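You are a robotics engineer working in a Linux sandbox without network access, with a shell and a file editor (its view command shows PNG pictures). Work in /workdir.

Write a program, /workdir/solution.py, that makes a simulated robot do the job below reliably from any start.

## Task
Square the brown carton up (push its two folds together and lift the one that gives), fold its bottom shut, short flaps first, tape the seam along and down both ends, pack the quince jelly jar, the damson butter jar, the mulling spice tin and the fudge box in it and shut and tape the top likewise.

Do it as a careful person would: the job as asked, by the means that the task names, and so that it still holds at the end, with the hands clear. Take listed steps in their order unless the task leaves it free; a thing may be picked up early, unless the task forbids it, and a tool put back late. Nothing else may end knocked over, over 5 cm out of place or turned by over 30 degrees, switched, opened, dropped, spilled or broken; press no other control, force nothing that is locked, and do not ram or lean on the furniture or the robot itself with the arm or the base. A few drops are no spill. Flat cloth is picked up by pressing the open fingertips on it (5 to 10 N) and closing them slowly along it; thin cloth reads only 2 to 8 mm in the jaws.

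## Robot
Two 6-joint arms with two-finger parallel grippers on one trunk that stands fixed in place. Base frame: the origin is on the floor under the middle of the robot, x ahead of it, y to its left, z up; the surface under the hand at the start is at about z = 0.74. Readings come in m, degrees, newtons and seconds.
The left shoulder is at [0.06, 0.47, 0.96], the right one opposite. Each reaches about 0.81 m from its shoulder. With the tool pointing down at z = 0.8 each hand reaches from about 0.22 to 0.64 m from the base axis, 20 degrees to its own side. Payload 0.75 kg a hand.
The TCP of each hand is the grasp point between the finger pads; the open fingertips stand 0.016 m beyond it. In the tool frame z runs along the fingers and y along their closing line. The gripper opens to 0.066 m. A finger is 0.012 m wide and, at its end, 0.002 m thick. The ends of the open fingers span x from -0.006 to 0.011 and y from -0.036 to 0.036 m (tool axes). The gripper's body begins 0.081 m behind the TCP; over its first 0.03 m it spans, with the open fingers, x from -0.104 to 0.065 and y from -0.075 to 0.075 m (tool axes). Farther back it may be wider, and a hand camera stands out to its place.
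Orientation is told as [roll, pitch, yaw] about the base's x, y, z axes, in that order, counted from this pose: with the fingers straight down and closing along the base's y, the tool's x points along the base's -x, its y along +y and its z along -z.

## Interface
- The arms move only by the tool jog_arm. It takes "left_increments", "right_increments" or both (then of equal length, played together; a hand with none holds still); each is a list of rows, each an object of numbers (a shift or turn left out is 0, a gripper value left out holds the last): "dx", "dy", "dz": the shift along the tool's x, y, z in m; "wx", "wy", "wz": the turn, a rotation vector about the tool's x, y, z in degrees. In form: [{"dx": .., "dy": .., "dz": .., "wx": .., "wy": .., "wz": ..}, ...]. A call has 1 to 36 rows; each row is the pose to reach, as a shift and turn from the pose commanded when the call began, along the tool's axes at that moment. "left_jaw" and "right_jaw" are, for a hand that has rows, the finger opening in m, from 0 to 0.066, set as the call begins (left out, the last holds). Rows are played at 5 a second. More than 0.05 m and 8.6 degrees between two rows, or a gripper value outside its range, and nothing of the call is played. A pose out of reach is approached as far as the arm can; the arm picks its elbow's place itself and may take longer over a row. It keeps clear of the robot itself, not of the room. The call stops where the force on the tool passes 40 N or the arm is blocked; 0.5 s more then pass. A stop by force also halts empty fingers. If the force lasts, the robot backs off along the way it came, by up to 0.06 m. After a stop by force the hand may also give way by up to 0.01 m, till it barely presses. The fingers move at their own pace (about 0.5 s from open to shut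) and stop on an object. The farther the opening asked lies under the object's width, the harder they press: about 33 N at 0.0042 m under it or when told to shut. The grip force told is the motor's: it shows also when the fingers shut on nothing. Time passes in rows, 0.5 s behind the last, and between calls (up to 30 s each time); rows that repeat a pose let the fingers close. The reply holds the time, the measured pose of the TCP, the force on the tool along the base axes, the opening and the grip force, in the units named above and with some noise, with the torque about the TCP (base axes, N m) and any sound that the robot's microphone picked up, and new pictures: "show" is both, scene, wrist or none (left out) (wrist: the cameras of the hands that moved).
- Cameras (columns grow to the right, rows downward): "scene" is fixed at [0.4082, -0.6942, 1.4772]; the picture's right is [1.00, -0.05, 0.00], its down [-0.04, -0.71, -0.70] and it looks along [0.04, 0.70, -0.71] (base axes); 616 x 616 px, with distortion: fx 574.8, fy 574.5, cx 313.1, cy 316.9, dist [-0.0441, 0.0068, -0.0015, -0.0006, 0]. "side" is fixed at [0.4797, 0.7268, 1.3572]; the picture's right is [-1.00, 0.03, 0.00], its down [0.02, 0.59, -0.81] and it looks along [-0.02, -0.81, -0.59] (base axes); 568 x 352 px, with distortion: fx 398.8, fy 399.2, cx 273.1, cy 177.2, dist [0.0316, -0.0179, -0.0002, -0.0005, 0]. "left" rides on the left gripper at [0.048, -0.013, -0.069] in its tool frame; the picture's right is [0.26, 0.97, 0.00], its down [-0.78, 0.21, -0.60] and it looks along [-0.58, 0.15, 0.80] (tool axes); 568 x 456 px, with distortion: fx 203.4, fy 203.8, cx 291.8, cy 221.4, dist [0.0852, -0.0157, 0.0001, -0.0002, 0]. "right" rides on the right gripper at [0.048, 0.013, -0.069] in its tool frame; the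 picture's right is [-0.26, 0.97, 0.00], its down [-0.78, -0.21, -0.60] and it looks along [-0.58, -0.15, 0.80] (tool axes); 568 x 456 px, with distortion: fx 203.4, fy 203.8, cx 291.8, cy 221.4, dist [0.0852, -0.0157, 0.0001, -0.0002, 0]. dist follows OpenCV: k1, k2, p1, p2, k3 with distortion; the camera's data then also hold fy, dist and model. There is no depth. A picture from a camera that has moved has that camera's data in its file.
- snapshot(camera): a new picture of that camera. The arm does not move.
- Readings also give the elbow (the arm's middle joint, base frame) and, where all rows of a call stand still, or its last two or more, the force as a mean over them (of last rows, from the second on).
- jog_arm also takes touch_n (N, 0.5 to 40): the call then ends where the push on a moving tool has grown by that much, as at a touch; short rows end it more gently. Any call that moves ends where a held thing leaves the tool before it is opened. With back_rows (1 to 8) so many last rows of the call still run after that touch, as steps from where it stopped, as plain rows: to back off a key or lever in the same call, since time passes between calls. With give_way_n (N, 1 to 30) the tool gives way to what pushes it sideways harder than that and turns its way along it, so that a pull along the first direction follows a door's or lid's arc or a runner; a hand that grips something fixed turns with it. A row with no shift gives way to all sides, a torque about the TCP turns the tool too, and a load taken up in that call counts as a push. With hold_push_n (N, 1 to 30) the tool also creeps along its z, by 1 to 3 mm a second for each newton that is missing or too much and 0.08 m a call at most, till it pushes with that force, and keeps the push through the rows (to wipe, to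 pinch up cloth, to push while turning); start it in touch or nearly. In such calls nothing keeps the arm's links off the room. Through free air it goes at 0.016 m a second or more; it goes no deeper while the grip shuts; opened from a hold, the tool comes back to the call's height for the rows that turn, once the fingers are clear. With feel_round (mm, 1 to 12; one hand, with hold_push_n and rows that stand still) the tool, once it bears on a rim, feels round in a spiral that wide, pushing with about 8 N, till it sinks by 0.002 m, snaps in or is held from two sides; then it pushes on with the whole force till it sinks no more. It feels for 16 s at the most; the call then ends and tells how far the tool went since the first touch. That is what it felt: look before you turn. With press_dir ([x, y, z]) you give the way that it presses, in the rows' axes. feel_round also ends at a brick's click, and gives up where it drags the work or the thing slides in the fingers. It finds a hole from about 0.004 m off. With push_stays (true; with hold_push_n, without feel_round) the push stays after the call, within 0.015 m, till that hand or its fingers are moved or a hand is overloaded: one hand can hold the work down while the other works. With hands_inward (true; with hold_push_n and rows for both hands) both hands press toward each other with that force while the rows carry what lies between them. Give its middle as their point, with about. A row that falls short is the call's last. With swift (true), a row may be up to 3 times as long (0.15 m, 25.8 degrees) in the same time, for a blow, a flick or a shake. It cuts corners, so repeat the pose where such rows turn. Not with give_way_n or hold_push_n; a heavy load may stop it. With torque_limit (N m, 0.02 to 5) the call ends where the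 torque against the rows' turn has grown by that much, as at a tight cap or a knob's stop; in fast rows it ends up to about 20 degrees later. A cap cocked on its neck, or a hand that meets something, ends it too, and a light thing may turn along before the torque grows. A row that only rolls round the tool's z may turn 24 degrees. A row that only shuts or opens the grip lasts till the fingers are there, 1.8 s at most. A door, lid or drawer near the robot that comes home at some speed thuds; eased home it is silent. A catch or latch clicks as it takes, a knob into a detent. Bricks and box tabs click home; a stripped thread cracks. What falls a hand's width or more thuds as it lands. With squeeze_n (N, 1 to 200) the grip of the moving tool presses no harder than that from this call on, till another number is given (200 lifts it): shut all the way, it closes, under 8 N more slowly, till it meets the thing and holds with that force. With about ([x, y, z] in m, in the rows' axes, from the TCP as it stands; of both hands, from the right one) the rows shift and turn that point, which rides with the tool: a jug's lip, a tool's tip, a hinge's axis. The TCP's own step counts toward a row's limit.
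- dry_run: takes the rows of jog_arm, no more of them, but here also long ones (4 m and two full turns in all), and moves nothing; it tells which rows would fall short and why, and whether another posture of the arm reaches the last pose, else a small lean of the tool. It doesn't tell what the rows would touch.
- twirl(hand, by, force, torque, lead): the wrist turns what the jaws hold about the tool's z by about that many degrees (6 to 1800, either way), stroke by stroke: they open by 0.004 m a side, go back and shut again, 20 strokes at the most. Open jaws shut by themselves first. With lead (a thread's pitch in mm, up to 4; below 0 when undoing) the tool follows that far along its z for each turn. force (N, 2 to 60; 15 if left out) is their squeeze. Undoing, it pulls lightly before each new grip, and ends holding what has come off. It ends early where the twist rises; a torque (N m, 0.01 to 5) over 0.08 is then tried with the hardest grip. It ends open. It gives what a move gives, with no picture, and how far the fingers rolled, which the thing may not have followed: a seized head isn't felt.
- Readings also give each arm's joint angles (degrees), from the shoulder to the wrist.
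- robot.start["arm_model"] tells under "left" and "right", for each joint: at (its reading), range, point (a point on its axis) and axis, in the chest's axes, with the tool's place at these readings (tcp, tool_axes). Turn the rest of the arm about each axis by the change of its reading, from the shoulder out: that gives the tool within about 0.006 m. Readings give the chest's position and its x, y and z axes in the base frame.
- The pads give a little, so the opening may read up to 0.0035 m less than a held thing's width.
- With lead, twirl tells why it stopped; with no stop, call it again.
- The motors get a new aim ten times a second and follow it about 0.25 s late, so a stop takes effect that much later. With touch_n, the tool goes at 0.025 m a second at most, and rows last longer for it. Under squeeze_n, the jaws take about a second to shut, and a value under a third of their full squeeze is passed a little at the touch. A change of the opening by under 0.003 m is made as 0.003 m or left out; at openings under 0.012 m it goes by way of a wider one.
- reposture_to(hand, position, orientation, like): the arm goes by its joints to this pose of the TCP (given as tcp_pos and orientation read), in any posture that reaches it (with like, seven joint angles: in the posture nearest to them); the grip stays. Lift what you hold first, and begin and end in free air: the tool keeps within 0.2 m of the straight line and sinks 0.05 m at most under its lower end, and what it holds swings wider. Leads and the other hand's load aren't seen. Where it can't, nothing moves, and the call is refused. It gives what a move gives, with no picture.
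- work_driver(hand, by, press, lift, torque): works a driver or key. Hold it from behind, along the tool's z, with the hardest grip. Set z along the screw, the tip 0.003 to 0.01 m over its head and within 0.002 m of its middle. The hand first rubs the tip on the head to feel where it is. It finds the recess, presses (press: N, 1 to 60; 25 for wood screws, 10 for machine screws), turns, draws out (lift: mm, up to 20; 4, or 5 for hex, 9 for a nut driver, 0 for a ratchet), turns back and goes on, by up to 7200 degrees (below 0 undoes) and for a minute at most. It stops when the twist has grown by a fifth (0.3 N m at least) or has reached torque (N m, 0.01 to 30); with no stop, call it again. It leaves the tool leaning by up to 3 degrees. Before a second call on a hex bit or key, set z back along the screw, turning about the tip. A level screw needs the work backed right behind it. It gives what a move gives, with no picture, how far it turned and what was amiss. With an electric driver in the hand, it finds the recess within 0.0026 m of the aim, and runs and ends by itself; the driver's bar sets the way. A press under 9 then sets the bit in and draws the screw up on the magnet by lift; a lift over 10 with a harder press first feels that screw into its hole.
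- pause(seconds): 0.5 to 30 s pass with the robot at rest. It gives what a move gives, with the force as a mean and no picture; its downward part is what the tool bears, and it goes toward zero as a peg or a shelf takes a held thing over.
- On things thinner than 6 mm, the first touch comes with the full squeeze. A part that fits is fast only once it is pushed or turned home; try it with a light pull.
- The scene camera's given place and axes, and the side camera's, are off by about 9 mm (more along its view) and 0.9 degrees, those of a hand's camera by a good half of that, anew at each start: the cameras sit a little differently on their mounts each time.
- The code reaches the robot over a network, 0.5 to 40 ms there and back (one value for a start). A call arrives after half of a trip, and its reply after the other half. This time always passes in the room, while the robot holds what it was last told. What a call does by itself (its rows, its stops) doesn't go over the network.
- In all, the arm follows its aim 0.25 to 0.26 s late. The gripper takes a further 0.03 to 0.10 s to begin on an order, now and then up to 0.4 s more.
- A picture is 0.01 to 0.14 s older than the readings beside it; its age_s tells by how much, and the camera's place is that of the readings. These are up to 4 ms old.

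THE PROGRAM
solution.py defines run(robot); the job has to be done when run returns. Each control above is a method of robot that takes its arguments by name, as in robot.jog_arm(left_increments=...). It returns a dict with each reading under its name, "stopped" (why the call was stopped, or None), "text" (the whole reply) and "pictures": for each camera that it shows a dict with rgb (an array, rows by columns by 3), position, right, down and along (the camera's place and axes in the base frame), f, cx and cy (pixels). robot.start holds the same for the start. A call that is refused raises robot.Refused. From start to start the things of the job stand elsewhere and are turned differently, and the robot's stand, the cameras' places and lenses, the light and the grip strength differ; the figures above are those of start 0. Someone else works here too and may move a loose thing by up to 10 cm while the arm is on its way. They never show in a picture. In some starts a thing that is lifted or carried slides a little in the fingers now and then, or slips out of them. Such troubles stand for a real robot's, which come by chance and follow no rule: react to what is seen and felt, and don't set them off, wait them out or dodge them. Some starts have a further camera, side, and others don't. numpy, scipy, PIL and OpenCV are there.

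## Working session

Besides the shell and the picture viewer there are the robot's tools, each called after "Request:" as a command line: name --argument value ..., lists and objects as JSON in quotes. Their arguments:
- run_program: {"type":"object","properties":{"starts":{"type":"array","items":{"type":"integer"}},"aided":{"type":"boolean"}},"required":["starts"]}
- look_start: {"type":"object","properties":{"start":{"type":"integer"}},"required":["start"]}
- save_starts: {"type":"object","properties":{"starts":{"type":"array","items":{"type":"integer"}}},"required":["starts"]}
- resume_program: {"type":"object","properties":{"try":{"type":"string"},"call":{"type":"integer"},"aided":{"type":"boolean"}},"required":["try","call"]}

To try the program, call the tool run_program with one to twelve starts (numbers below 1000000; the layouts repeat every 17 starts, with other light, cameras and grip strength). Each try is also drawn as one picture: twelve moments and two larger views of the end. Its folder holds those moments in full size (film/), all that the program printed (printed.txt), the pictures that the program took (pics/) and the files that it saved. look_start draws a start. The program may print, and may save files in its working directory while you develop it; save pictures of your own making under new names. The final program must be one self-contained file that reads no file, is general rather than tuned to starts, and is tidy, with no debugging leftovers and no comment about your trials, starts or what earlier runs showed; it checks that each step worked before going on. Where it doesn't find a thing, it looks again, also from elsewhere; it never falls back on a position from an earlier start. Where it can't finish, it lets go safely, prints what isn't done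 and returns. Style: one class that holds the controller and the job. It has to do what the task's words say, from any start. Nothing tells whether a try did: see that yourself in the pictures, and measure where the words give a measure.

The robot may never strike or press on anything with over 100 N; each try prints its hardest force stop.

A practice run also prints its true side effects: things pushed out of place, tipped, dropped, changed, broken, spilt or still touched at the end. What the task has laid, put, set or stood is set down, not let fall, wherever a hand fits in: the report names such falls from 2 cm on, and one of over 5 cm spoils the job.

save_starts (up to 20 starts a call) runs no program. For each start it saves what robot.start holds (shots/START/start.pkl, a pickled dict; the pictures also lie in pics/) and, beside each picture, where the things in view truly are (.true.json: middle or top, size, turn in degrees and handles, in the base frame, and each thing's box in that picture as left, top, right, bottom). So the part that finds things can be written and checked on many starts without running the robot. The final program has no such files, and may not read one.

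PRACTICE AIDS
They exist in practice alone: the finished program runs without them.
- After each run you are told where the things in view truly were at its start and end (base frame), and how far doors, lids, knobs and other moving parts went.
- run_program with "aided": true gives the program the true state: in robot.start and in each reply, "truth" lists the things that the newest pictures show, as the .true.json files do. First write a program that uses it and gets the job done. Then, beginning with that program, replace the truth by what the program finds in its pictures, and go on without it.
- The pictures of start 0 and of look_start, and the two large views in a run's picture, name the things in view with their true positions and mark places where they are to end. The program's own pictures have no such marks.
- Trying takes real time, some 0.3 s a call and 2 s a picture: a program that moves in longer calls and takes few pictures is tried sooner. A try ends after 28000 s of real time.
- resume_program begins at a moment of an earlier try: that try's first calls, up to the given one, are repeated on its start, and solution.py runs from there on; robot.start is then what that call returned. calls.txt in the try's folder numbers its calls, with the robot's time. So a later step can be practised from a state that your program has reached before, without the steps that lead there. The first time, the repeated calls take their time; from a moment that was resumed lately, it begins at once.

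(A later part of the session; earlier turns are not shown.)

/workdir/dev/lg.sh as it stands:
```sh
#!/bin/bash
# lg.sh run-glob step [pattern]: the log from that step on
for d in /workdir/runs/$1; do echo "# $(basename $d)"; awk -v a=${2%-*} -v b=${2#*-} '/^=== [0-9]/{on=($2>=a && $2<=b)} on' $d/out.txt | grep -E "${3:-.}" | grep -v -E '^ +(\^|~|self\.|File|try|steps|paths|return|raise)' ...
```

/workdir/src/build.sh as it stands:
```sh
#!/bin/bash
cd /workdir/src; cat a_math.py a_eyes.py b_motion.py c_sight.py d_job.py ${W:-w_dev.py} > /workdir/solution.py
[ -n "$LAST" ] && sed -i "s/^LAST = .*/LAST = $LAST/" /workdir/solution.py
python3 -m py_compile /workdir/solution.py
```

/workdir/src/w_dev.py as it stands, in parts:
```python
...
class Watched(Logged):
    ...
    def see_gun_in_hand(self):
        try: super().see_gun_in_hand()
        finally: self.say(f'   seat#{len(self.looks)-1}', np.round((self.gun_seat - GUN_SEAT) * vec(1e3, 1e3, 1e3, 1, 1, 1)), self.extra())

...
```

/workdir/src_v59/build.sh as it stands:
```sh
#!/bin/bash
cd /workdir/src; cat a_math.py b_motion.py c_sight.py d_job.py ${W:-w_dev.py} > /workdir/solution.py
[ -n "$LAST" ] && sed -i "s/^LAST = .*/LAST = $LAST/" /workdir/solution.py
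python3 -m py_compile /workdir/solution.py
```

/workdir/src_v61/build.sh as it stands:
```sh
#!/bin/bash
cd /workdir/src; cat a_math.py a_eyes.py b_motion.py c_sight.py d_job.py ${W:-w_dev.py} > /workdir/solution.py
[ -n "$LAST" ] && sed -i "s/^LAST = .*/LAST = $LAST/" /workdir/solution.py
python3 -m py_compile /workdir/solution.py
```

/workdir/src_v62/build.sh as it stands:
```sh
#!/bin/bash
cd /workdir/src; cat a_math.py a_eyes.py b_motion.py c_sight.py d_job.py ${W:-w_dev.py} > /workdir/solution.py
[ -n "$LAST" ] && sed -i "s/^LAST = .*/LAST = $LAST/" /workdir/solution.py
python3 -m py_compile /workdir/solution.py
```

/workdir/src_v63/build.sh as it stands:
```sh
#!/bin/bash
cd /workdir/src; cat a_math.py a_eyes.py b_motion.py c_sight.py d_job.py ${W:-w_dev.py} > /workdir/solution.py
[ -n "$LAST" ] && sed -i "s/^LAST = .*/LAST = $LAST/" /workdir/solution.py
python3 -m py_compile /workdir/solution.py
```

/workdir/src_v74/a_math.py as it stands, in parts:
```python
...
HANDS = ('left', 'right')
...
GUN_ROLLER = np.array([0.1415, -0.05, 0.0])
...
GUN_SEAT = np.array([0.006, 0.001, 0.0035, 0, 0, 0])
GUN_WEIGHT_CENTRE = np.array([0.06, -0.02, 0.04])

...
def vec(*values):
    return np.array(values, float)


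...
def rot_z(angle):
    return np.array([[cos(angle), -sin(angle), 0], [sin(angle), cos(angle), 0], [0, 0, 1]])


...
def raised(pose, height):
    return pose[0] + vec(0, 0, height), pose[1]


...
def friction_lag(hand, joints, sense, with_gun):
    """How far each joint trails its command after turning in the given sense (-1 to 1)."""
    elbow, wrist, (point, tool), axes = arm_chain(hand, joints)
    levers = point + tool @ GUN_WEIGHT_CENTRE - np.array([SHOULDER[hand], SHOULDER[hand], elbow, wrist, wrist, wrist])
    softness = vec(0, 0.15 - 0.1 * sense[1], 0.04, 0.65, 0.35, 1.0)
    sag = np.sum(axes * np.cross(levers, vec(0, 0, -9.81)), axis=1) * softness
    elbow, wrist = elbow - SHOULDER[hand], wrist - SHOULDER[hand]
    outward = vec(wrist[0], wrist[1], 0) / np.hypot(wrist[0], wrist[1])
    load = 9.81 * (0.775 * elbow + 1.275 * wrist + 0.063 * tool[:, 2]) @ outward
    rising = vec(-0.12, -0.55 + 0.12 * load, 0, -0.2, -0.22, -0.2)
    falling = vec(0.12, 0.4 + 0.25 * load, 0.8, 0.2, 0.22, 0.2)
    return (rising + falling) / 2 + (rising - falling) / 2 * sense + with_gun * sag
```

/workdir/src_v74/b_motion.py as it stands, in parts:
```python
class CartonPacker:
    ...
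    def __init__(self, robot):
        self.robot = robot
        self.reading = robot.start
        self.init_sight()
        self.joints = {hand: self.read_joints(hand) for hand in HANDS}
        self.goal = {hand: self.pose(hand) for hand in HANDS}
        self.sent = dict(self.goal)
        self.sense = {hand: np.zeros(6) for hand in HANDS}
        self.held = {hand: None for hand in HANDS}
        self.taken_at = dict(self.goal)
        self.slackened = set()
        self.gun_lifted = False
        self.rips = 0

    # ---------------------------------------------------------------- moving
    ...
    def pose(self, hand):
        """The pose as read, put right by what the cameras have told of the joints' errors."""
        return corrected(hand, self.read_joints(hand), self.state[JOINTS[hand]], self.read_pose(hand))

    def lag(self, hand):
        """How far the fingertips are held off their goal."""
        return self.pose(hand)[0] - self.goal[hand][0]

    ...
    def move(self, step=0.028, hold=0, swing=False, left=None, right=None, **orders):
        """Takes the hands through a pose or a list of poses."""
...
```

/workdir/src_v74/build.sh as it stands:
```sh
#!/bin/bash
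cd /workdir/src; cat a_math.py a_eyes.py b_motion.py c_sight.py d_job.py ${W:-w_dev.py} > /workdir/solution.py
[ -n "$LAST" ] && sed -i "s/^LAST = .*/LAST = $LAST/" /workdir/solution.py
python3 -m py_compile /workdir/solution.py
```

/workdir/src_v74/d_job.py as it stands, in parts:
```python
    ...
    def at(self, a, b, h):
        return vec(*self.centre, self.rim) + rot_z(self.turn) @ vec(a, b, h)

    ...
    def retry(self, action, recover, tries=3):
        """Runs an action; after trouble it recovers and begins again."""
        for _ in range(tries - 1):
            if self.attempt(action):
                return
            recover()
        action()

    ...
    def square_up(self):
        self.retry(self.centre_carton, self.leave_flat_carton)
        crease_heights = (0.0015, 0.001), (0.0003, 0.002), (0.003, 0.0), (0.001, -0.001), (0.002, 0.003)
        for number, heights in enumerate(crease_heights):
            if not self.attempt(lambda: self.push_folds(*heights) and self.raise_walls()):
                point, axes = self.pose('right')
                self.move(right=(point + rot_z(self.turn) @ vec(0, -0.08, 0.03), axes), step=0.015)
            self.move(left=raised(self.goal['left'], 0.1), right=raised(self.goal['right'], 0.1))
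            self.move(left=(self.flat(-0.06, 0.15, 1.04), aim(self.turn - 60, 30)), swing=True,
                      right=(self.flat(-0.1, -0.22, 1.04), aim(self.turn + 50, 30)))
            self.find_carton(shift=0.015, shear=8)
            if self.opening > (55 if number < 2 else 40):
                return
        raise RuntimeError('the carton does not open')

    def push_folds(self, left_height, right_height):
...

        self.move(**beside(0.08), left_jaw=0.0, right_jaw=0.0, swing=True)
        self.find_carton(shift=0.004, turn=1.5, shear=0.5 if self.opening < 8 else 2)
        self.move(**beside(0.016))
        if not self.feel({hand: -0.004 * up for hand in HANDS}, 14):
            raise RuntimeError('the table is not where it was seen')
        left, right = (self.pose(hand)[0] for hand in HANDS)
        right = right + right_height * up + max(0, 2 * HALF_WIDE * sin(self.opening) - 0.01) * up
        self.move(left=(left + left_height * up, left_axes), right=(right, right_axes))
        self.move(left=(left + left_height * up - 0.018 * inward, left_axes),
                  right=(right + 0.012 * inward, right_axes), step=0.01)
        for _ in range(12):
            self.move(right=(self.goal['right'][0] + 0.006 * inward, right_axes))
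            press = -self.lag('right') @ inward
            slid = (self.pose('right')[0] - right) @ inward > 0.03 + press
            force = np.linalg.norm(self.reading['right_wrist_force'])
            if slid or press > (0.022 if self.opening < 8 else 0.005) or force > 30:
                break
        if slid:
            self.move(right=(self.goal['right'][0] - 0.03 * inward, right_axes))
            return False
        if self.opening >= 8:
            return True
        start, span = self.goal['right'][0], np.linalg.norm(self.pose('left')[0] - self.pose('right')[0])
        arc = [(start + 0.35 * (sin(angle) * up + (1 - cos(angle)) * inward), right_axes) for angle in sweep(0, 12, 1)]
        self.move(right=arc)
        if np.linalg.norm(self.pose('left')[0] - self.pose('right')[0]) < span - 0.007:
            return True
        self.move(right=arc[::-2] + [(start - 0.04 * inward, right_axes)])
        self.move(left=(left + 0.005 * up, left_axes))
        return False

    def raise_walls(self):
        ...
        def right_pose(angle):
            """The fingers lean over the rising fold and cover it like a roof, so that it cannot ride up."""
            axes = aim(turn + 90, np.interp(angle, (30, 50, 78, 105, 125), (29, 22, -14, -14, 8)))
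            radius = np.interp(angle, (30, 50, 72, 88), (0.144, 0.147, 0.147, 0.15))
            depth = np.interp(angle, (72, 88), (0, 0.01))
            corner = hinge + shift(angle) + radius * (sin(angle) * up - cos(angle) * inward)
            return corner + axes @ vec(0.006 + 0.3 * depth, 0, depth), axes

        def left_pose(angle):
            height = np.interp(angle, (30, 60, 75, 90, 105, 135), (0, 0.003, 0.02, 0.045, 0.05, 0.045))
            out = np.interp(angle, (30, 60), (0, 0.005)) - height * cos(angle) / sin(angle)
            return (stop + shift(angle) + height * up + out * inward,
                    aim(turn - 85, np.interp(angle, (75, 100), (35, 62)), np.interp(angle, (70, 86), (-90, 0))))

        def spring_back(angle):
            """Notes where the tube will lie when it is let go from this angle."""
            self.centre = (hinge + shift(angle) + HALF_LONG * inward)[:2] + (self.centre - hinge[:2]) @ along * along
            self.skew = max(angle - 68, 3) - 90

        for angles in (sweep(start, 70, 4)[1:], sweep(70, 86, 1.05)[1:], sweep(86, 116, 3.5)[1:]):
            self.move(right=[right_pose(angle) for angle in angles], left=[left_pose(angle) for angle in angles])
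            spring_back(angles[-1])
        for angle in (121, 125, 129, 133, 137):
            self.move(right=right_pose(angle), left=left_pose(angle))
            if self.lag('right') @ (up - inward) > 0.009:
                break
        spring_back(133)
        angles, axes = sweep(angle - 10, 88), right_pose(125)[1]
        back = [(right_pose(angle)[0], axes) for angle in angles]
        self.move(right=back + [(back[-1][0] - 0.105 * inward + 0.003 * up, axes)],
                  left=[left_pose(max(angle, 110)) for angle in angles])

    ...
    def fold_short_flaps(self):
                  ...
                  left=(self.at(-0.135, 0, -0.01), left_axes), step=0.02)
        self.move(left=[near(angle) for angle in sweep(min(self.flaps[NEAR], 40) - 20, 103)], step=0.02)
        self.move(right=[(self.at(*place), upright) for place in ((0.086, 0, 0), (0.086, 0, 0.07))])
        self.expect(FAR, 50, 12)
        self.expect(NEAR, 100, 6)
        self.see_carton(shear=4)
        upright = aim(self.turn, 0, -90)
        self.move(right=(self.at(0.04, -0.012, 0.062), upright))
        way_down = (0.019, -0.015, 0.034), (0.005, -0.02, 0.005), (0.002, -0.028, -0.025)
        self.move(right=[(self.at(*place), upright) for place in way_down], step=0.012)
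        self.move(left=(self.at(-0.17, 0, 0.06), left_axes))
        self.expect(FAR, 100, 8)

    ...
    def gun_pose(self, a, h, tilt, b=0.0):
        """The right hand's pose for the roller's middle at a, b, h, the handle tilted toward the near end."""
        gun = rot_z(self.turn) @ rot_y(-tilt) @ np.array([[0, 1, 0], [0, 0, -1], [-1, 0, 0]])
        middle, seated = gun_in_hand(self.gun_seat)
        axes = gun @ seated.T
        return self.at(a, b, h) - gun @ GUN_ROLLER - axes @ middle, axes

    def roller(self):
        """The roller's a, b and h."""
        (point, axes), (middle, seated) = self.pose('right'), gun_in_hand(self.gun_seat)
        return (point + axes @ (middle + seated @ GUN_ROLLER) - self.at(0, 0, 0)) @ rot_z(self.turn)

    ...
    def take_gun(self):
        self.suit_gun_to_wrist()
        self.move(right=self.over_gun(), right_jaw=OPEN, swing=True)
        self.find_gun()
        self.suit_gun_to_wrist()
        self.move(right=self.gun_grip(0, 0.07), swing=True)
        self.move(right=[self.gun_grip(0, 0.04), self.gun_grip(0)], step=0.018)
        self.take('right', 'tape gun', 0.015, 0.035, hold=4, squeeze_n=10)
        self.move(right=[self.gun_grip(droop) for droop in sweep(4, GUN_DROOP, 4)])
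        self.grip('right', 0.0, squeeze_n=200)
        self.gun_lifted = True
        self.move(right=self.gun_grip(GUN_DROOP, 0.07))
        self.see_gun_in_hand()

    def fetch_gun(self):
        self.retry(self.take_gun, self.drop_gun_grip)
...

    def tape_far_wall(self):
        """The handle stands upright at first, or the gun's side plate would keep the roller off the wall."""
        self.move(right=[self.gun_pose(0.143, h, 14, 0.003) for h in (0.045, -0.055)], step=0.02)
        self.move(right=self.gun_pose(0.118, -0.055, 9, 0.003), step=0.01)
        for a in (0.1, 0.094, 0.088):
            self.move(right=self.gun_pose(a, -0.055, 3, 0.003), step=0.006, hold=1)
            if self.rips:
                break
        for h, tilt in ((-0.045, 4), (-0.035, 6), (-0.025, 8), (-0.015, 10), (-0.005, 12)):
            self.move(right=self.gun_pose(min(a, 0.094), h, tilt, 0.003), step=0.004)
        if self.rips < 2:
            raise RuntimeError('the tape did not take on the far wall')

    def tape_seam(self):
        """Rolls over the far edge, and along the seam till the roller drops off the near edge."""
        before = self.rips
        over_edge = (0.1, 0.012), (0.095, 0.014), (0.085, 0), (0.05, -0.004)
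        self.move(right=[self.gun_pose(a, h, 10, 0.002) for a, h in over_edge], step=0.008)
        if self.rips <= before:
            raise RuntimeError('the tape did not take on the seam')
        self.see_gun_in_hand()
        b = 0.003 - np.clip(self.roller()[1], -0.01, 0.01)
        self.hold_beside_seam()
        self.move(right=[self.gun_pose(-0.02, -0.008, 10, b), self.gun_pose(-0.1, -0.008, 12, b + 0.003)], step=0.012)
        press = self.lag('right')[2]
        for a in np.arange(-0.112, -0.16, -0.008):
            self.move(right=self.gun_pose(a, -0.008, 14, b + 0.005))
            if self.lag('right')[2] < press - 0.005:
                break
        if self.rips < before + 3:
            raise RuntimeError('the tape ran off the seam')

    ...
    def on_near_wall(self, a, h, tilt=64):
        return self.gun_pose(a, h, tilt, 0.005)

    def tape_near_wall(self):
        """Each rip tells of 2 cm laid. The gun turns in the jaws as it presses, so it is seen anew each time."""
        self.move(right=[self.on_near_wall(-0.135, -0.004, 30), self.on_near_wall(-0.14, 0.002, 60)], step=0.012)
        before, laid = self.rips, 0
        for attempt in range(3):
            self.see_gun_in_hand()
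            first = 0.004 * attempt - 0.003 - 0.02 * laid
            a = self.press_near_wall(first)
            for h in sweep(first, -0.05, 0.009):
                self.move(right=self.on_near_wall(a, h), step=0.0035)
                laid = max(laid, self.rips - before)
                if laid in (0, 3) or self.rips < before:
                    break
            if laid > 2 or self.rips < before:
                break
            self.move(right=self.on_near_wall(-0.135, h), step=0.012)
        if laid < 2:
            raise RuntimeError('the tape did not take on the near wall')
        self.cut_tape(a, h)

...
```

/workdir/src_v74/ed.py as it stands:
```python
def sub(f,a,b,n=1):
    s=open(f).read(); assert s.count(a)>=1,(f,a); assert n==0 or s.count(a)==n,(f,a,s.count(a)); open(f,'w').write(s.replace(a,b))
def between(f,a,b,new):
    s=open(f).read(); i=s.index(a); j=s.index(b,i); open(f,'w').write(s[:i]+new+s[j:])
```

View /tmp/m.png

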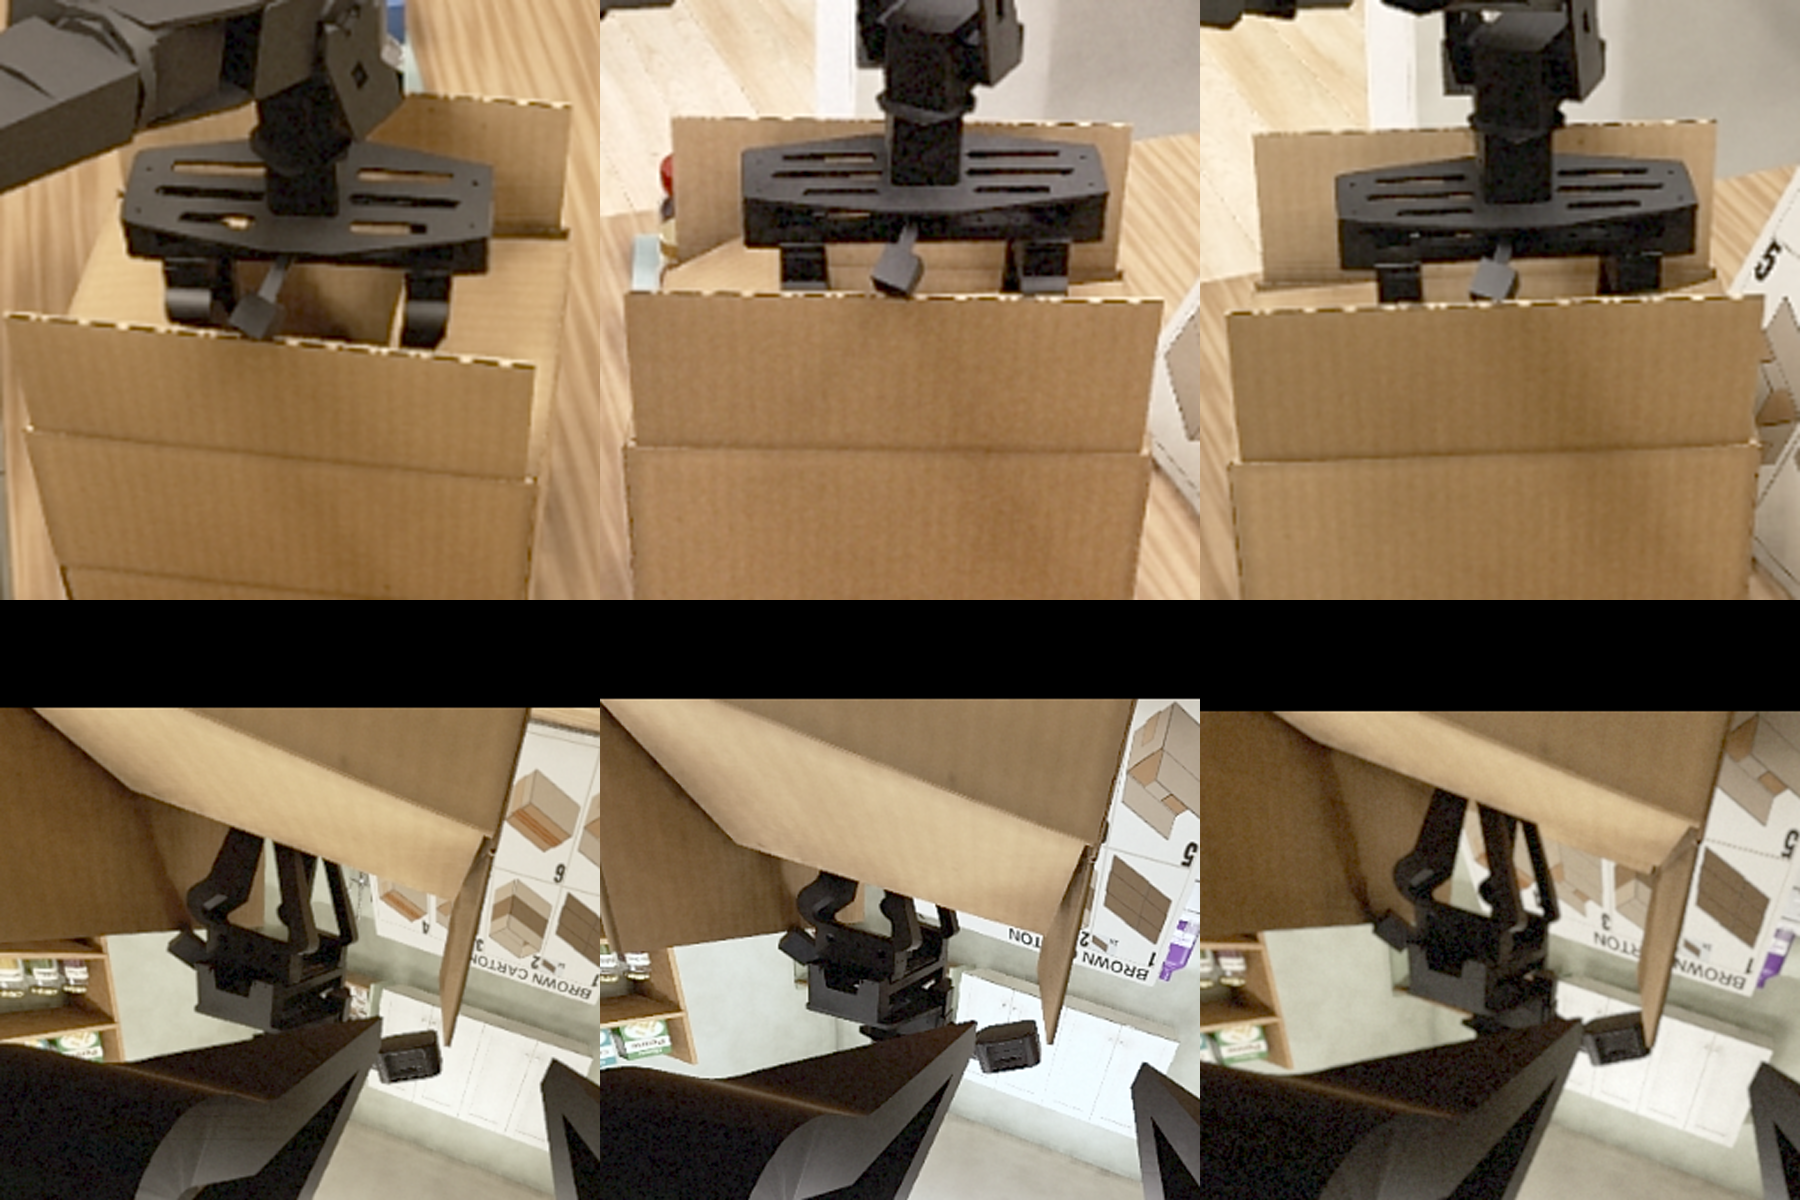

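```bash
cd /workdir/src; cat ed.py; python3 - <<'E'
from ed import *
f='d_job.py'
# square up
sub(f,'''        self.retry(self.centre_carton, self.leave_flat_carton)
        crease_heights = (0.0015, 0.001), (0.0003, 0.002), (0.003, 0.0), (0.001, -0.001), (0.002, 0.003)
        for number, heights in enumerate(crease_heights):
''','''        crease_heights = (0.0015, 0.001), (0.0003, 0.002), (0.003, 0.0), (0.001, -0.001), (0.002, 0.003)
        for number, heights in enumerate(crease_heights):
            if self.opening < 8:
                self.retry(self.centre_carton, self.leave_flat_carton)
''')
sub(f,'''        self.move(left=(left + left_height * up, left_axes), right=(right, right_axes))
        self.move(left=(left + left_height * up - 0.018 * inward, left_axes),
                  right=(right + 0.012 * inward, right_axes), step=0.01)
''','''        left = left + left_height * up
        self.move(left=(left, left_axes), right=(right, right_axes))
        self.move(left=(left - 0.018 * inward, left_axes), right=(right + 0.012 * inward, right_axes), step=0.01)
        if self.lag('left')[2] > 0.003:
            self.move(left=raised(self.goal['left'], 0.001 - self.lag('left')[2]))
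''')
sub(f,'''        start, span = self.goal['right'][0], np.linalg.norm(self.pose('left')[0] - self.pose('right')[0])
''','''        start, (was_left, was_right) = self.goal['right'][0], (self.pose(hand)[0] for hand in HANDS)
''')
sub(f,'''        if np.linalg.norm(self.pose('left')[0] - self.pose('right')[0]) < span - 0.007:
            return True
''','''        closer = np.linalg.norm(was_left - was_right) - np.linalg.norm(self.pose('left')[0] - self.pose('right')[0])
        if closer > 0.007 and self.pose('left')[0][2] < was_left[2] + 0.002:
            return True
''')
sub(f,'''        self.move(left=(left + 0.005 * up, left_axes))''','''        self.move(left=(left + 0.004 * up, left_axes))''')
sub(f,'''            self.move(right=[right_pose(angle) for angle in angles], left=[left_pose(angle) for angle in angles])
            spring_back''','''            self.move(right=[right_pose(angle) for angle in angles], left=[left_pose(angle) for angle in angles])
            if self.lag('right') @ inward < -0.02:
                raise RuntimeError('the walls do not rise')
            spring_back''')
# short flaps
sub(f,'''        way_down = (0.019, -0.015, 0.034), (0.005, -0.02, 0.005), (0.002, -0.028, -0.025)
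        self.move(right=[(self.at(*place), upright) for place in way_down], step=0.012)
''','''        inside_right_flap = (0.019, -0.013, 0.034), (0.005, -0.013, 0.005), (0.003, -0.014, -0.012)
        aside = (0.002, -0.028, -0.02), (0.001, -0.028, -0.025)
        self.move(right=[(self.at(*place), upright) for place in inside_right_flap + aside], step=0.012)
''')
# far wall
between(f,'    def tape_far_wall(self):','    def tape_seam(self):','''    def tape_far_wall(self):
        """The tape takes only close to the wall's middle line, so it is tried to either side as well."""
        self.move(right=[self.gun_pose(0.143, h, 14, 0.007) for h in (0.045, -0.055)], step=0.02)
        for self.aside in self.aside + vec(0, 0.01, -0.01):
            self.move(right=self.gun_pose(0.118, -0.055, 9, 0.007), step=0.01)
            self.roll_up_far_wall((-0.055, 3), (-0.045, 4), (-0.035, 6), (-0.025, 8))
            if self.rips > 1:
                return self.roll_up_far_wall((-0.015, 10), (-0.005, 12))
            self.move(right=[self.gun_pose(0.14, h, 12, 0.007) for h in (-0.025, -0.055)], step=0.012)
        self.aside = 0.0
        raise RuntimeError('the tape did not take on the far wall')

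    def roll_up_far_wall(self, *stages):
        """The handle stands almost upright, or the gun's side plate would keep the roller off the wall."""
        for h, tilt in stages:
            self.move(right=self.gun_pose(0.088, h, tilt, 0.007), step=0.004)

''')
sub(f,'''        return self.at(a, b, h) - gun @ GUN_ROLLER - axes @ middle, axes''','''        return self.at(a, b + self.aside, h) - gun @ GUN_ROLLER - axes @ middle, axes''')
sub(f,'''        return (point + axes @ (middle + seated @ GUN_ROLLER) - self.at(0, 0, 0)) @ rot_z(self.turn)''','''        return (point + axes @ (middle + seated @ GUN_ROLLER) - self.at(0, self.aside, 0)) @ rot_z(self.turn)''')
sub('b_motion.py','''        self.rips = 0
''','''        self.rips, self.aside = 0, 0.0
''')
E
sed -n '/def tape_far_wall/,/def tape_seam/p' d_job.py
```

```text
def sub(f,a,b,n=1):
    s=open(f).read(); assert s.count(a)>=1,(f,a); assert n==0 or s.count(a)==n,(f,a,s.count(a)); open(f,'w').write(s.replace(a,b))
def between(f,a,b,new):
    s=open(f).read(); i=s.index(a); j=s.index(b,i); open(f,'w').write(s[:i]+new+s[j:])
    def tape_far_wall(self):
        """The tape takes only close to the wall's middle line, so it is tried to either side as well."""
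        self.move(right=[self.gun_pose(0.143, h, 14, 0.007) for h in (0.045, -0.055)], step=0.02)
        for self.aside in self.aside + vec(0, 0.01, -0.01):
            self.move(right=self.gun_pose(0.118, -0.055, 9, 0.007), step=0.01)
            self.roll_up_far_wall((-0.055, 3), (-0.045, 4), (-0.035, 6), (-0.025, 8))
            if self.rips > 1:
                return self.roll_up_far_wall((-0.015, 10), (-0.005, 12))
            self.move(right=[self.gun_pose(0.14, h, 12, 0.007) for h in (-0.025, -0.055)], step=0.012)
        self.aside = 0.0
        raise RuntimeError('the tape did not take on the far wall')

    def roll_up_far_wall(self, *stages):
        """The handle stands almost upright, or the gun's side plate would keep the roller off the wall."""
        for h, tilt in stages:
            self.move(right=self.gun_pose(0.088, h, tilt, 0.007), step=0.004)

    def tape_seam(self):
```

```bash
cd /workdir/src; python3 - <<'E'
from ed import *
f='d_job.py'
between(f,'    def tape_far_wall(self):','    def tape_seam(self):','''    def on_far_wall(self, a, h, tilt):
        return self.gun_pose(a, h, tilt, WALL_LANE)

    def tape_far_wall(self):
        """Each rip tells of 2 cm laid. Tape takes only near the wall's middle, so it is tried to either side too."""
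        self.move(right=[self.on_far_wall(0.143, h, 14) for h in (0.045, -0.055)], step=0.02)
        for self.aside in (0.0, 0.01, -0.01):
            self.move(right=self.on_far_wall(0.118, -0.055, 9), step=0.01)
            for h, tilt in ((-0.055, 3), (-0.045, 4), (-0.035, 6), (-0.025, 8), (-0.015, 10)):
                self.move(right=self.on_far_wall(0.088, h, tilt), step=0.004)
            if self.rips > 2:
                return self.move(right=self.on_far_wall(0.088, -0.005, 12), step=0.004)
            self.move(right=[self.on_far_wall(0.14, h, 12) for h in (-0.015, -0.055)], step=0.012)
        raise RuntimeError('the tape did not take on the far wall')

''')
sub(f,'''        self.see_gun_in_hand()
        self.rips = 0
''','''        self.see_gun_in_hand()
        self.rips, self.aside = 0, 0.0
''')
sub(f,"return self.gun_pose(a, h, tilt, 0.005)","return self.gun_pose(a, h, tilt, WALL_LANE)")
sub(f,'''        """Each rip tells of 2 cm laid. The gun turns in the jaws as it presses, so it is seen anew each time."""''','''        """The gun turns in the jaws as it presses, so it is seen anew for each go."""''')
sub(f,'''            self.move(right=self.on_near_wall(-0.135, h), step=0.012)
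        if laid < 2:''','''            self.move(right=self.on_near_wall(-0.135, h), step=0.012)
            if not laid:
                self.aside += -0.018 if attempt else 0.009
        if laid < 2:''')
sub('a_math.py','''GUN_WEIGHT_CENTRE''','''WALL_LANE = 0.007  # the soft arm gives to the right by so much when the roller presses on an end wall
GUN_WEIGHT_CENTRE''',0)
E
grep -n "WALL_LANE\|GUN_WEIGHT" a_math.py
```

```text
47:WALL_LANE = 0.007  # the soft arm gives to the right by so much when the roller presses on an end wall
48:GUN_WEIGHT_CENTRE = np.array([0.06, -0.02, 0.04])
161:    levers = point + tool @ WALL_LANE = 0.007  # the soft arm gives to the right by so much when the roller presses on an end wall
162:GUN_WEIGHT_CENTRE - np.array([SHOULDER[hand], SHOULDER[hand], elbow, wrist, wrist, wrist])
```

```bash
cd /workdir/src; python3 - <<'E'
from ed import *
sub('a_math.py','''tool @ WALL_LANE = 0.007  # the soft arm gives to the right by so much when the roller presses on an end wall
GUN_WEIGHT''','tool @ GUN_WEIGHT')
f='d_job.py'
sub(f,'''        self.move(right=[self.on_far_wall(0.143, h, 14) for h in (0.045, -0.055)], step=0.02)
        for self.aside in (0.0, 0.01, -0.01):
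''','''        self.move(right=self.on_far_wall(0.143, 0.045, 14))
        for self.aside in (0.0, 0.01, -0.01):
            self.move(right=self.on_far_wall(0.143, -0.055, 14), step=0.02)
''')
sub(f,'''            self.move(right=[self.on_far_wall(0.14, h, 12) for h in (-0.015, -0.055)], step=0.012)
''','''            self.move(right=self.on_far_wall(0.143, -0.015, 14), step=0.012)
''')
E
bash build.sh; timeout 500 python3 fake2.py 2>&1 | tail -22; grep -n "^=== [0-9]* " ../runs/074_start402/out.txt | cut -c1-60 | tr '\n' ';'
```

```text
1 push_folds 1095 right gun : 5:11 11:13
1 push_folds 1102 right gun : 4:12 5:7 11:8 12:9
3 fold_left_flap 1301 left platform : 13 layouts, worst (1, 20)
3 fold_right_flap 1326 right fast joint : 17 layouts, worst (1, -24)
3 fold_short_flaps 1276 hands : 17 layouts, worst (0, 15)
3 hold_seam 1352 hands : 17 layouts, worst (0, 28)
7 roll_over 1620 right gun : 4:13
9 pick 1681 left platform : 6:9
9 take 601 left platform : 6:9
10 pick 1681 left leaflet : 15:6
10 pick 1681 left quince jar : 7 layouts, worst (11, 8)
10 pick 1683 left leaflet : 15:14
10 take 601 left leaflet : 15:6
10 take 601 left quince jar : 7 layouts, worst (11, 8)
14 fold_left_flap 1301 hands : 17 layouts, worst (1, 18)
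14 fold_right_flap 1326 right fast joint : 17 layouts, worst (0, -25)
14 fold_right_flap 1326 right platform : 17 layouts, worst (1, 14)
14 fold_right_flap 1330 right platform : 13 layouts, worst (1, 19)
14 fold_short_flaps 1265 left platform : 17 layouts, worst (0, 13)
14 fold_short_flaps 1276 hands : 17 layouts, worst (0, 15)
16 hold_beside_seam 1513 hands : 0:29 2:29 7:29 14:29
16 lift_gun 1464 left fast joint : 17 layouts, worst (0, -21)
1:=== 0 find the things call=0 t=0.0 W=0;8:=== 1 square the carton up call=13 t=12.1 W=43;46:=== 2 stand it bottom up call=59 t=61.2 W=110;67:=== 3 fold the bottom shut call=88 t=100.0 W=166;97:=== 4 fetch the tape gun call=138 t=150.4 W=254;107:=== 5 tape the seam call=148 t=169.2 W=285;203:=== 6 put the gun back call=250 t=295.0 W=548;209:=== 7 turn it over call=256 t=311.2 W=573;231:=== 8 spread the top flaps call=289 t=350.8 W=650;238:=== 9 pack the fudge box call=301 t=364.8 W=677;255:=== 10 pack the spice tin call=327 t=395.1 W=727;284:=== 11 pack the quince jar call=370 t=432.8 W=788;301:=== 12 pack the damson jar call=396 t=452.9 W=825;318:=== 13 slide the carton call=422 t=477.1 W=866;325:=== 14 fold the top shut call=434 t=488.9 W=888;352:=== 15 fetch the tape gun call=481 t=544.7 W=1018;362:=== 16 tape the seam call=491 t=563.5 W=1066;445:=== 17 put the gun back call=578 t=676.6 W=1346;451:=== 18 finish call=584 t=692.9 W=1370;
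```

```bash
cd /workdir/src; LAST=5 bash build.sh
```

```text
(no output)
```

Request:
resume_program --try "074_start402" --call 148 --aided true

```text
start 402: the program ran to its end; ended at 242 s after 59 calls; force stops 0; side effects: gift gun is still touched; picture: runs/075_start402/film.png
truly, at the start (base frame, m): brown carton middle [0.42, -0.04, 0.742], turned -90.0 degrees; quince jelly jar middle [0.421, 0.304, 0.784], turned 176.0 degrees; brown carton inside top [0.375, -0.04, 0.818], turned -90.0 degrees; damson butter jar middle [0.333, 0.32, 0.784], turned 176.0 degrees; mulling spice tin middle [0.439, 0.402, 0.773], turned 162.0 degrees; fudge box middle [0.351, 0.418, 0.766], turned 173.0 degrees; brown carton left bottom flap middle [0.335, -0.005, 0.748], turned to 0.0 degrees (shut 90.0, open 0.0); preserves board middle [0.386, 0.361, 0.744], turned 170.0 degrees; brown carton front bottom flap middle [0.331, -0.04, 0.742], turned to 0.0 degrees (shut 90.0, open 0.0); brown carton left wall middle [0.42, -0.005, 0.748], turned to 2.0 degrees (shut 90.0, open 0.0); brown carton back bottom flap middle [0.331, -0.19, 0.751], turned to 0.0 degrees (shut 90.0, open 0.0); brown carton back wall middle [0.42, -0.19, 0.751], turned to 178.0 degrees (shut 90.0, open 0.0); brown carton left top flap middle [0.505, -0.005, 0.748], turned to 0.0 degrees (shut 90.0, open 0.0); brown carton front top flap middle [0.509, -0.04, 0.742], turned to 0.0 degrees (shut 90.0, open 0.0); brown carton right bottom flap middle [0.335, -0.225, 0.744], turned to -0.0 degrees (shut 90.0, open 0.0); brown carton right wall middle [0.42, -0.225, 0.744], turned to 2.0 degrees (shut 90.0, open 0.0)
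truly, at the end (base frame, m): brown carton middle [0.343, -0.193, 0.866], turned -20.0 degrees; quince jelly jar middle [0.421, 0.304, 0.784], turned 176.0 degrees; brown carton inside top [0.368, -0.121, 0.911], turned -20.0 degrees; damson butter jar middle [0.333, 0.32, 0.784], turned 176.0 degrees; mulling spice tin middle [0.439, 0.402, 0.773], turned 162.0 degrees; fudge box middle [0.351, 0.418, 0.766], turned 173.0 degrees; red tape gun middle [0.289, -0.287, 1.147], turned -39.0 degrees; brown carton left bottom flap middle [0.3, -0.097, 0.913], turned to 90.0 degrees (shut 90.0, open 0.0); brown carton back bottom flap middle [0.385, -0.086, 0.917], turned to 90.3 degrees (shut 90.0, open 0.0); brown carton left wall middle [0.265, -0.084, 0.866], turned to 88.5 degrees (shut 90.0, open 0.0); brown carton front bottom flap middle [0.355, -0.157, 0.918], turned to 89.2 degrees (shut 90.0, open 0.0); brown carton back wall middle [0.398, -0.05, 0.866], turned to 91.5 degrees (shut 90.0, open 0.0); brown carton right bottom flap middle [0.44, -0.145, 0.913], turned to 90.0 degrees (shut 90.0, open 0.0); brown carton left top flap middle [0.265, -0.084, 0.782], turned to 0.0 degrees (shut 90.0, open 0.0); brown carton back top flap middle [0.398, -0.049, 0.778], turned to -0.6 degrees (shut 90.0, open 0.0); brown carton right wall middle [0.476, -0.159, 0.866], turned to 88.5 degrees (shut 90.0, open 0.0)
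truly, parts that move: brown carton left bottom flap turns from 90 (shut) to 0 (open) degrees: 0 at the start, 0 to 104.8 on the way, 90 at the end; brown carton front bottom flap turns from 90 (shut) to 0 (open) degrees: 0 at the start, -4.9 to 90.3 on the way, 89.2 at the end; brown carton left wall turns from 90 (shut) to 0 (open) degrees: 2 at the start, 2 to 135 on the way, 88.5 at the end; brown carton back bottom flap turns from 90 (shut) to 0 (open) degrees: 0 at the start, -1.2 to 90.3 on the way, 90.3 at the end; brown carton back wall turns from 90 (shut) to 0 (open) degrees: 178 at the start, 45 to 178 on the way, 91.5 at the end; brown carton left top flap turns from 90 (shut) to 0 (open) degrees: 0 at the start, 0 to 0 on the way, 0 at the end; brown carton front top flap turns from 90 (shut) to 0 (open) degrees: 0 at the start, 0 to 4.8 on the way, 2.1 at the end; brown carton right bottom flap turns from 90 (shut) to 0 (open) degrees: -0 at the start, -0 to 108.4 on the way, 90 at the end
```

```bash
cd /workdir/dev; python3 fw2.py '075*'; python3 nw3.py '075*'; W=150 ./lg.sh "075_start402" 5 | head -30 | sed -E 's/\([0-9,-]+\) A-?[0-9]+ t90 sk-?[0-9]+( [FLNR][0-9]+)*//'
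```

```text
402 sk1 130,-5,-54 l11k1F-7 | 127,-8,-55 l11k1F-5 | 126,-10,-42 l12k2F8R | 128,-9,-28 l15k2F13R | 127,-9,-20 l16k2F11 | 128,-9,-9 l18k1F10R
402 bot -4R -6RRR -8 | -5,-2 -7,-6 -11,-9 -18,-11 -24,-17 -28,-17 | 18,3 18,3 19,5 17,4 17,5 | 3,7 4,9R 4,9 4,9 5,10 3,9 -6,8 -8,9 -9,10 -9,9 | -13,-40c -13,-40!c
# 075_start402
=== 5 tape the seam call=148 W=0
[149] stroke:1452 |r e=[2 2 -5] F=[-13 -9 -14] w=22 roller[143 -7 43]/[0 8 -3] l13 k1
 seat#0 [1. -0. 1. 1. 1. -1.] roller[143 -7 43]/[1 5 -3] l13 k1
[151] tape_far_wall:1478 |r e=[1 3 -4] F=[-15 -10 -13] w=22 roller[140 7 44]/[1 3 -3] l13 k-1
[152] tape_far_wall:1480 |r e=[1 2 0] F=[3 2 2] w=22 roller[141 3 -52]/[2 5 -3] l13 k2
[153] tape_far_wall:1481 |r e=[7 -5 -2] F=[-11 -9 -10] w=22 roller[133 -1 -54]/[-2 6 -3] l11 k1
[154] tape_far_wall:1483 |r e=[10 -9 -1] F=[-8 -8 -9] w=23 roller[130 -4 -55]/[-18 5 -2] l11 k2
[155] tape_far_wall:1483 |r e=[8 -10 2] F=[8 -3 -13] w=23 HEARD rip roller[129 -6 -42]/[-17 5 -2] l12 k3
[156] tape_far_wall:1483 |r e=[9 -9 4] F=[15 2 -5] w=23 HEARD rip roller[130 -5 -28]/[-18 6 -3] l15 k3
[157] tape_far_wall:1483 |r e=[10 -10 2] F=[11 0 -8] w=23 roller[130 -5 -20]/[-18 6 -3] l16 k2
[158] tape_far_wall:1483 |r e=[10 -9 2] F=[10 -1 -10] w=23 HEARD rip roller[130 -5 -9]/[-18 5 -4] l18 k1
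[159] tape_far_wall:1485 |r e=[6 -8 10] F=[9 1 -3] w=23 HEARD rip roller[123 -1 9]/[-17 5 -4] l19 k1
[160] tape_seam:1493 |r e=[1 -2 19] F=[11 7 10] w=22 HEARD rip roller[60 0 15]/[-2 7 -1] l11 k2
 seat#1 [3. -0. 2. 1. 0. -1.] roller[60 0 15]/[-2 9 -2] l11 k2
[162] hold_beside_seam:1512 |l e=[-3 1 -5] F=[0 0 -8] w=66 roller[60 0 15]/[-2 9 -2] l11 k2
[163] hold_beside_seam:1513 |l e=[0 0 0] F=[1 -2 4] w=66 roller[59 -1 15]/[-1 9 -2] l11 k2
[164] hold_beside_seam:1515 |l e=[6 -8 36] F=[10 -9 21] w=40 roller[59 -1 15]/[-2 9 -2] l11 k2
[165] tape_seam:1499 |r e=[3 -3 21] F=[6 9 9] w=22 HEARD rip,rip,rip roller[-90 -3 16]/[-3 8 -4] l13 k0
[166] tape_seam:1502 |r e=[5 -2 19] F=[0 -9 6] w=22 roller[-99 -5 16]/[-1 13 -5] l16 k3
[167] tape_seam:1502 |r e=[5 -1 19] F=[0 -8 5] w=22 roller[-103 -7 16]/[-4 17 -5] l17 k3
[168] tape_seam:1502 |r e=[2 2 3] F=[2 -1 -1] w=22 roller[-124 -12 0]/[-2 16 -5] l14 k1
[169] tape_near_wall:1523 |r e=[0 0 2] F=[6 -12 -6] w=22 roller[-142 -9 5]/[3 16 -1] l59 k-3
 seat#2 [4. -0. 1. 0. 1. -2.] roller[-141 -9 7]/[3 13 -4] l60 k-3
[171] press_near_wall:1546 |r e=[1 1 1] F=[0 3 1] w=22 roller[-140 -4 -1]/[5 11 -1] l62 k-3
[172] press_near_wall:1548 |r e=[0 1 2] F=[-8 16 -5] w=22 roller[-123 -2 -2]/[6 13 0] l62 k-2
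[173] press_near_wall:1548 |r e=[-3 2 3] F=[-8 18 -6] w=22 roller[-123 -4 -6]/[9 15 3] l60 k-4
[174] press_near_wall:1548 |r e=[-5 3 3] F=[-8 17 -6] w=22 roller[-123 -8 -9]/[11 18 6] l59 k-5
[175] press_near_wall:1548 |r e=[-7 3 4] F=[-9 16 -6] w=22 roller[-123 -15 -11]/[15 25 8] l58 k-8
[176] press_near_wall:1548 |r e=[-6 2 3] F=[-9 14 -6] w=22 roller[-125 -21 -17]/[22 31 13] l55 k-12
```

```bash
cd /workdir/dev; W=170 ./lg.sh "075_start402" 5 | tail -n +31 | sed -E 's/ t90 sk-?[0-9]+( [FLNR][0-9]+)*//'; python3 wall.py '075_start402' 5:check_shut left
```

```text
[177] tape_near_wall:1530(364,-115,866) A-22 |r e=[-5 3 3] F=[-10 17 -4] w=22 roller[-123 -25 -17]/[23 35 13] l55 k-13
[178] tape_near_wall:1536(364,-115,866) A-22 |r e=[2 0 -1] F=[6 -14 -6] w=22 roller[-157 -28 -17]/[23 35 13] l56 k-13
 seat#3 [0. 0. -1. -0. 14. 6.] roller[-157 -28 -17]/[0 -12 -1] l56 k-13
[180] press_near_wall:1546(364,-115,866) A-22 |r e=[1 1 3] F=[-6 16 -7] w=22 roller[-136 20 3]/[1 -11 1] l62 k1
[181] press_near_wall:1548(364,-115,866) A-22 |r e=[-4 1 5] F=[-8 15 -6] w=22 roller[-122 21 3]/[1 -12 1] l62 k1
[182] press_near_wall:1548(364,-115,866) A-22 |r e=[-8 2 7] F=[-11 16 -3] w=22 roller[-122 21 3]/[2 -10 2] l61 k0
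[183] press_near_wall:1548(364,-115,866) A-22 |r e=[-11 4 10] F=[-12 16 -4] w=22 roller[-120 22 5]/[2 -7 2] l61 k0
[184] press_near_wall:1548(364,-115,866) A-22 |r e=[-14 5 12] F=[-14 17 -2] w=23 roller[-120 20 4]/[3 -4 4] l60 k-1
[185] tape_near_wall:1530(364,-115,866) A-22 |r e=[-15 5 13] F=[-14 17 -1] w=23 roller[-120 20 5]/[4 -3 4] l60 k-1
[186] tape_near_wall:1536(364,-115,866) A-22 |r e=[0 1 0] F=[6 -13 -5] w=23 HEARD rip roller[-139 11 -2]/[4 -3 3] l61 k-3
 seat#4 [1. -1. -4. 1. 19. 7.] roller[-139 11 -2]/[4 4 3] l61 k-3
[188] press_near_wall:1546(364,-115,866) A-22 |r e=[-1 1 4] F=[-5 14 -6] w=23 roller[-139 5 6]/[3 4 2] l62 k2
[189] press_near_wall:1548(364,-115,866) A-22 |r e=[-1 1 5] F=[-7 15 -7] w=23 roller[-120 6 7]/[3 4 2] l61 k2
[190] press_near_wall:1548(364,-115,866) A-22 |r e=[-4 2 8] F=[-10 13 -4] w=23 HEARD rip roller[-117 7 9]/[4 4 3] l61 k3
[191] tape_near_wall:1530(364,-115,866) A-22 |r e=[-6 2 9] F=[-9 13 -4] w=23 roller[-118 7 9]/[4 4 3] l61 k2
[192] tape_near_wall:1530(364,-115,866) A-22 |r e=[-8 6 11] F=[-6 6 7] w=22 roller[-116 7 9]/[1 11 0] l63 k1
[193] tape_near_wall:1530(364,-115,866) A-22 |r e=[-11 8 13] F=[-8 8 10] w=22 roller[-117 8 9]/[0 13 -4] l65 k1
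[194] tape_near_wall:1530(364,-115,866) A-22 |r e=[-14 9 16] F=[-10 10 10] w=22 roller[-116 6 9]/[-4 17 -9] l67 k1
[195] tape_near_wall:1530(367,-119,866) A-20 |r e=[-14 9 14] F=[-8 8 9] w=22 roller[-113 -9 8]/[-7 32 -18] l70 k-4
[196] tape_near_wall:1530(368,-120,866) A-20 |r e=[-15 10 16] F=[-10 10 11] w=22 roller[-112 -12 9]/[-8 36 -21] l72 k-3
[197] tape_near_wall:1530(368,-120,866) A-20 |r e=[-17 11 18] F=[-11 11 12] w=22 roller[-109 -13 10]/[-10 39 -25] l74 k-4
[198] tape_near_wall:1530(370,-123,866) A-20 |r e=[-17 12 19] F=[-11 12 13] w=22 roller[-108 -14 9]/[-10 42 -28] l76 k-4
[199] tape_near_wall:1536(370,-124,866) A-20 |r e=[0 0 0] F=[6 -12 -2] w=22 roller[-128 -24 -30]/[-6 32 -19] l69 k-5
[200] cut_tape:1557(370,-124,866) A-20 |r e=[-8 3 5] F=[-7 15 -6] w=22 roller[-114 -20 -40]/[-6 30 -10] l50 k-3
[201] cut_tape:1557(370,-124,866) A-20 |r e=[-8 3 4] F=[-7 16 -5] w=22 HEARD snap roller[-113 -19 -40]/[-7 29 -9] l42 k-1
[202] lift_gun:1463(370,-124,866) A-20 |r e=[1 0 0] F=[2 0 -13] w=22 roller[-154 -26 -26]/[-5 27 -8] l39 k-1
[203] lift_gun:1464(371,-122,866) A-20 |l e=[2 0 -3] F=[1 -1 -7] w=40 |r e=[1 2 -2] F=[-7 1 -16] w=22 roller[-10 -196 82]/[-11 28 -3] l16 k1
 see#5 ag[45 62 58 0] 0.4s [366 -122] A-20 sk1 fl[90 92 90 91] ERR[-5 -1 0 0][0 1 0 2]
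=== END 242.3
```

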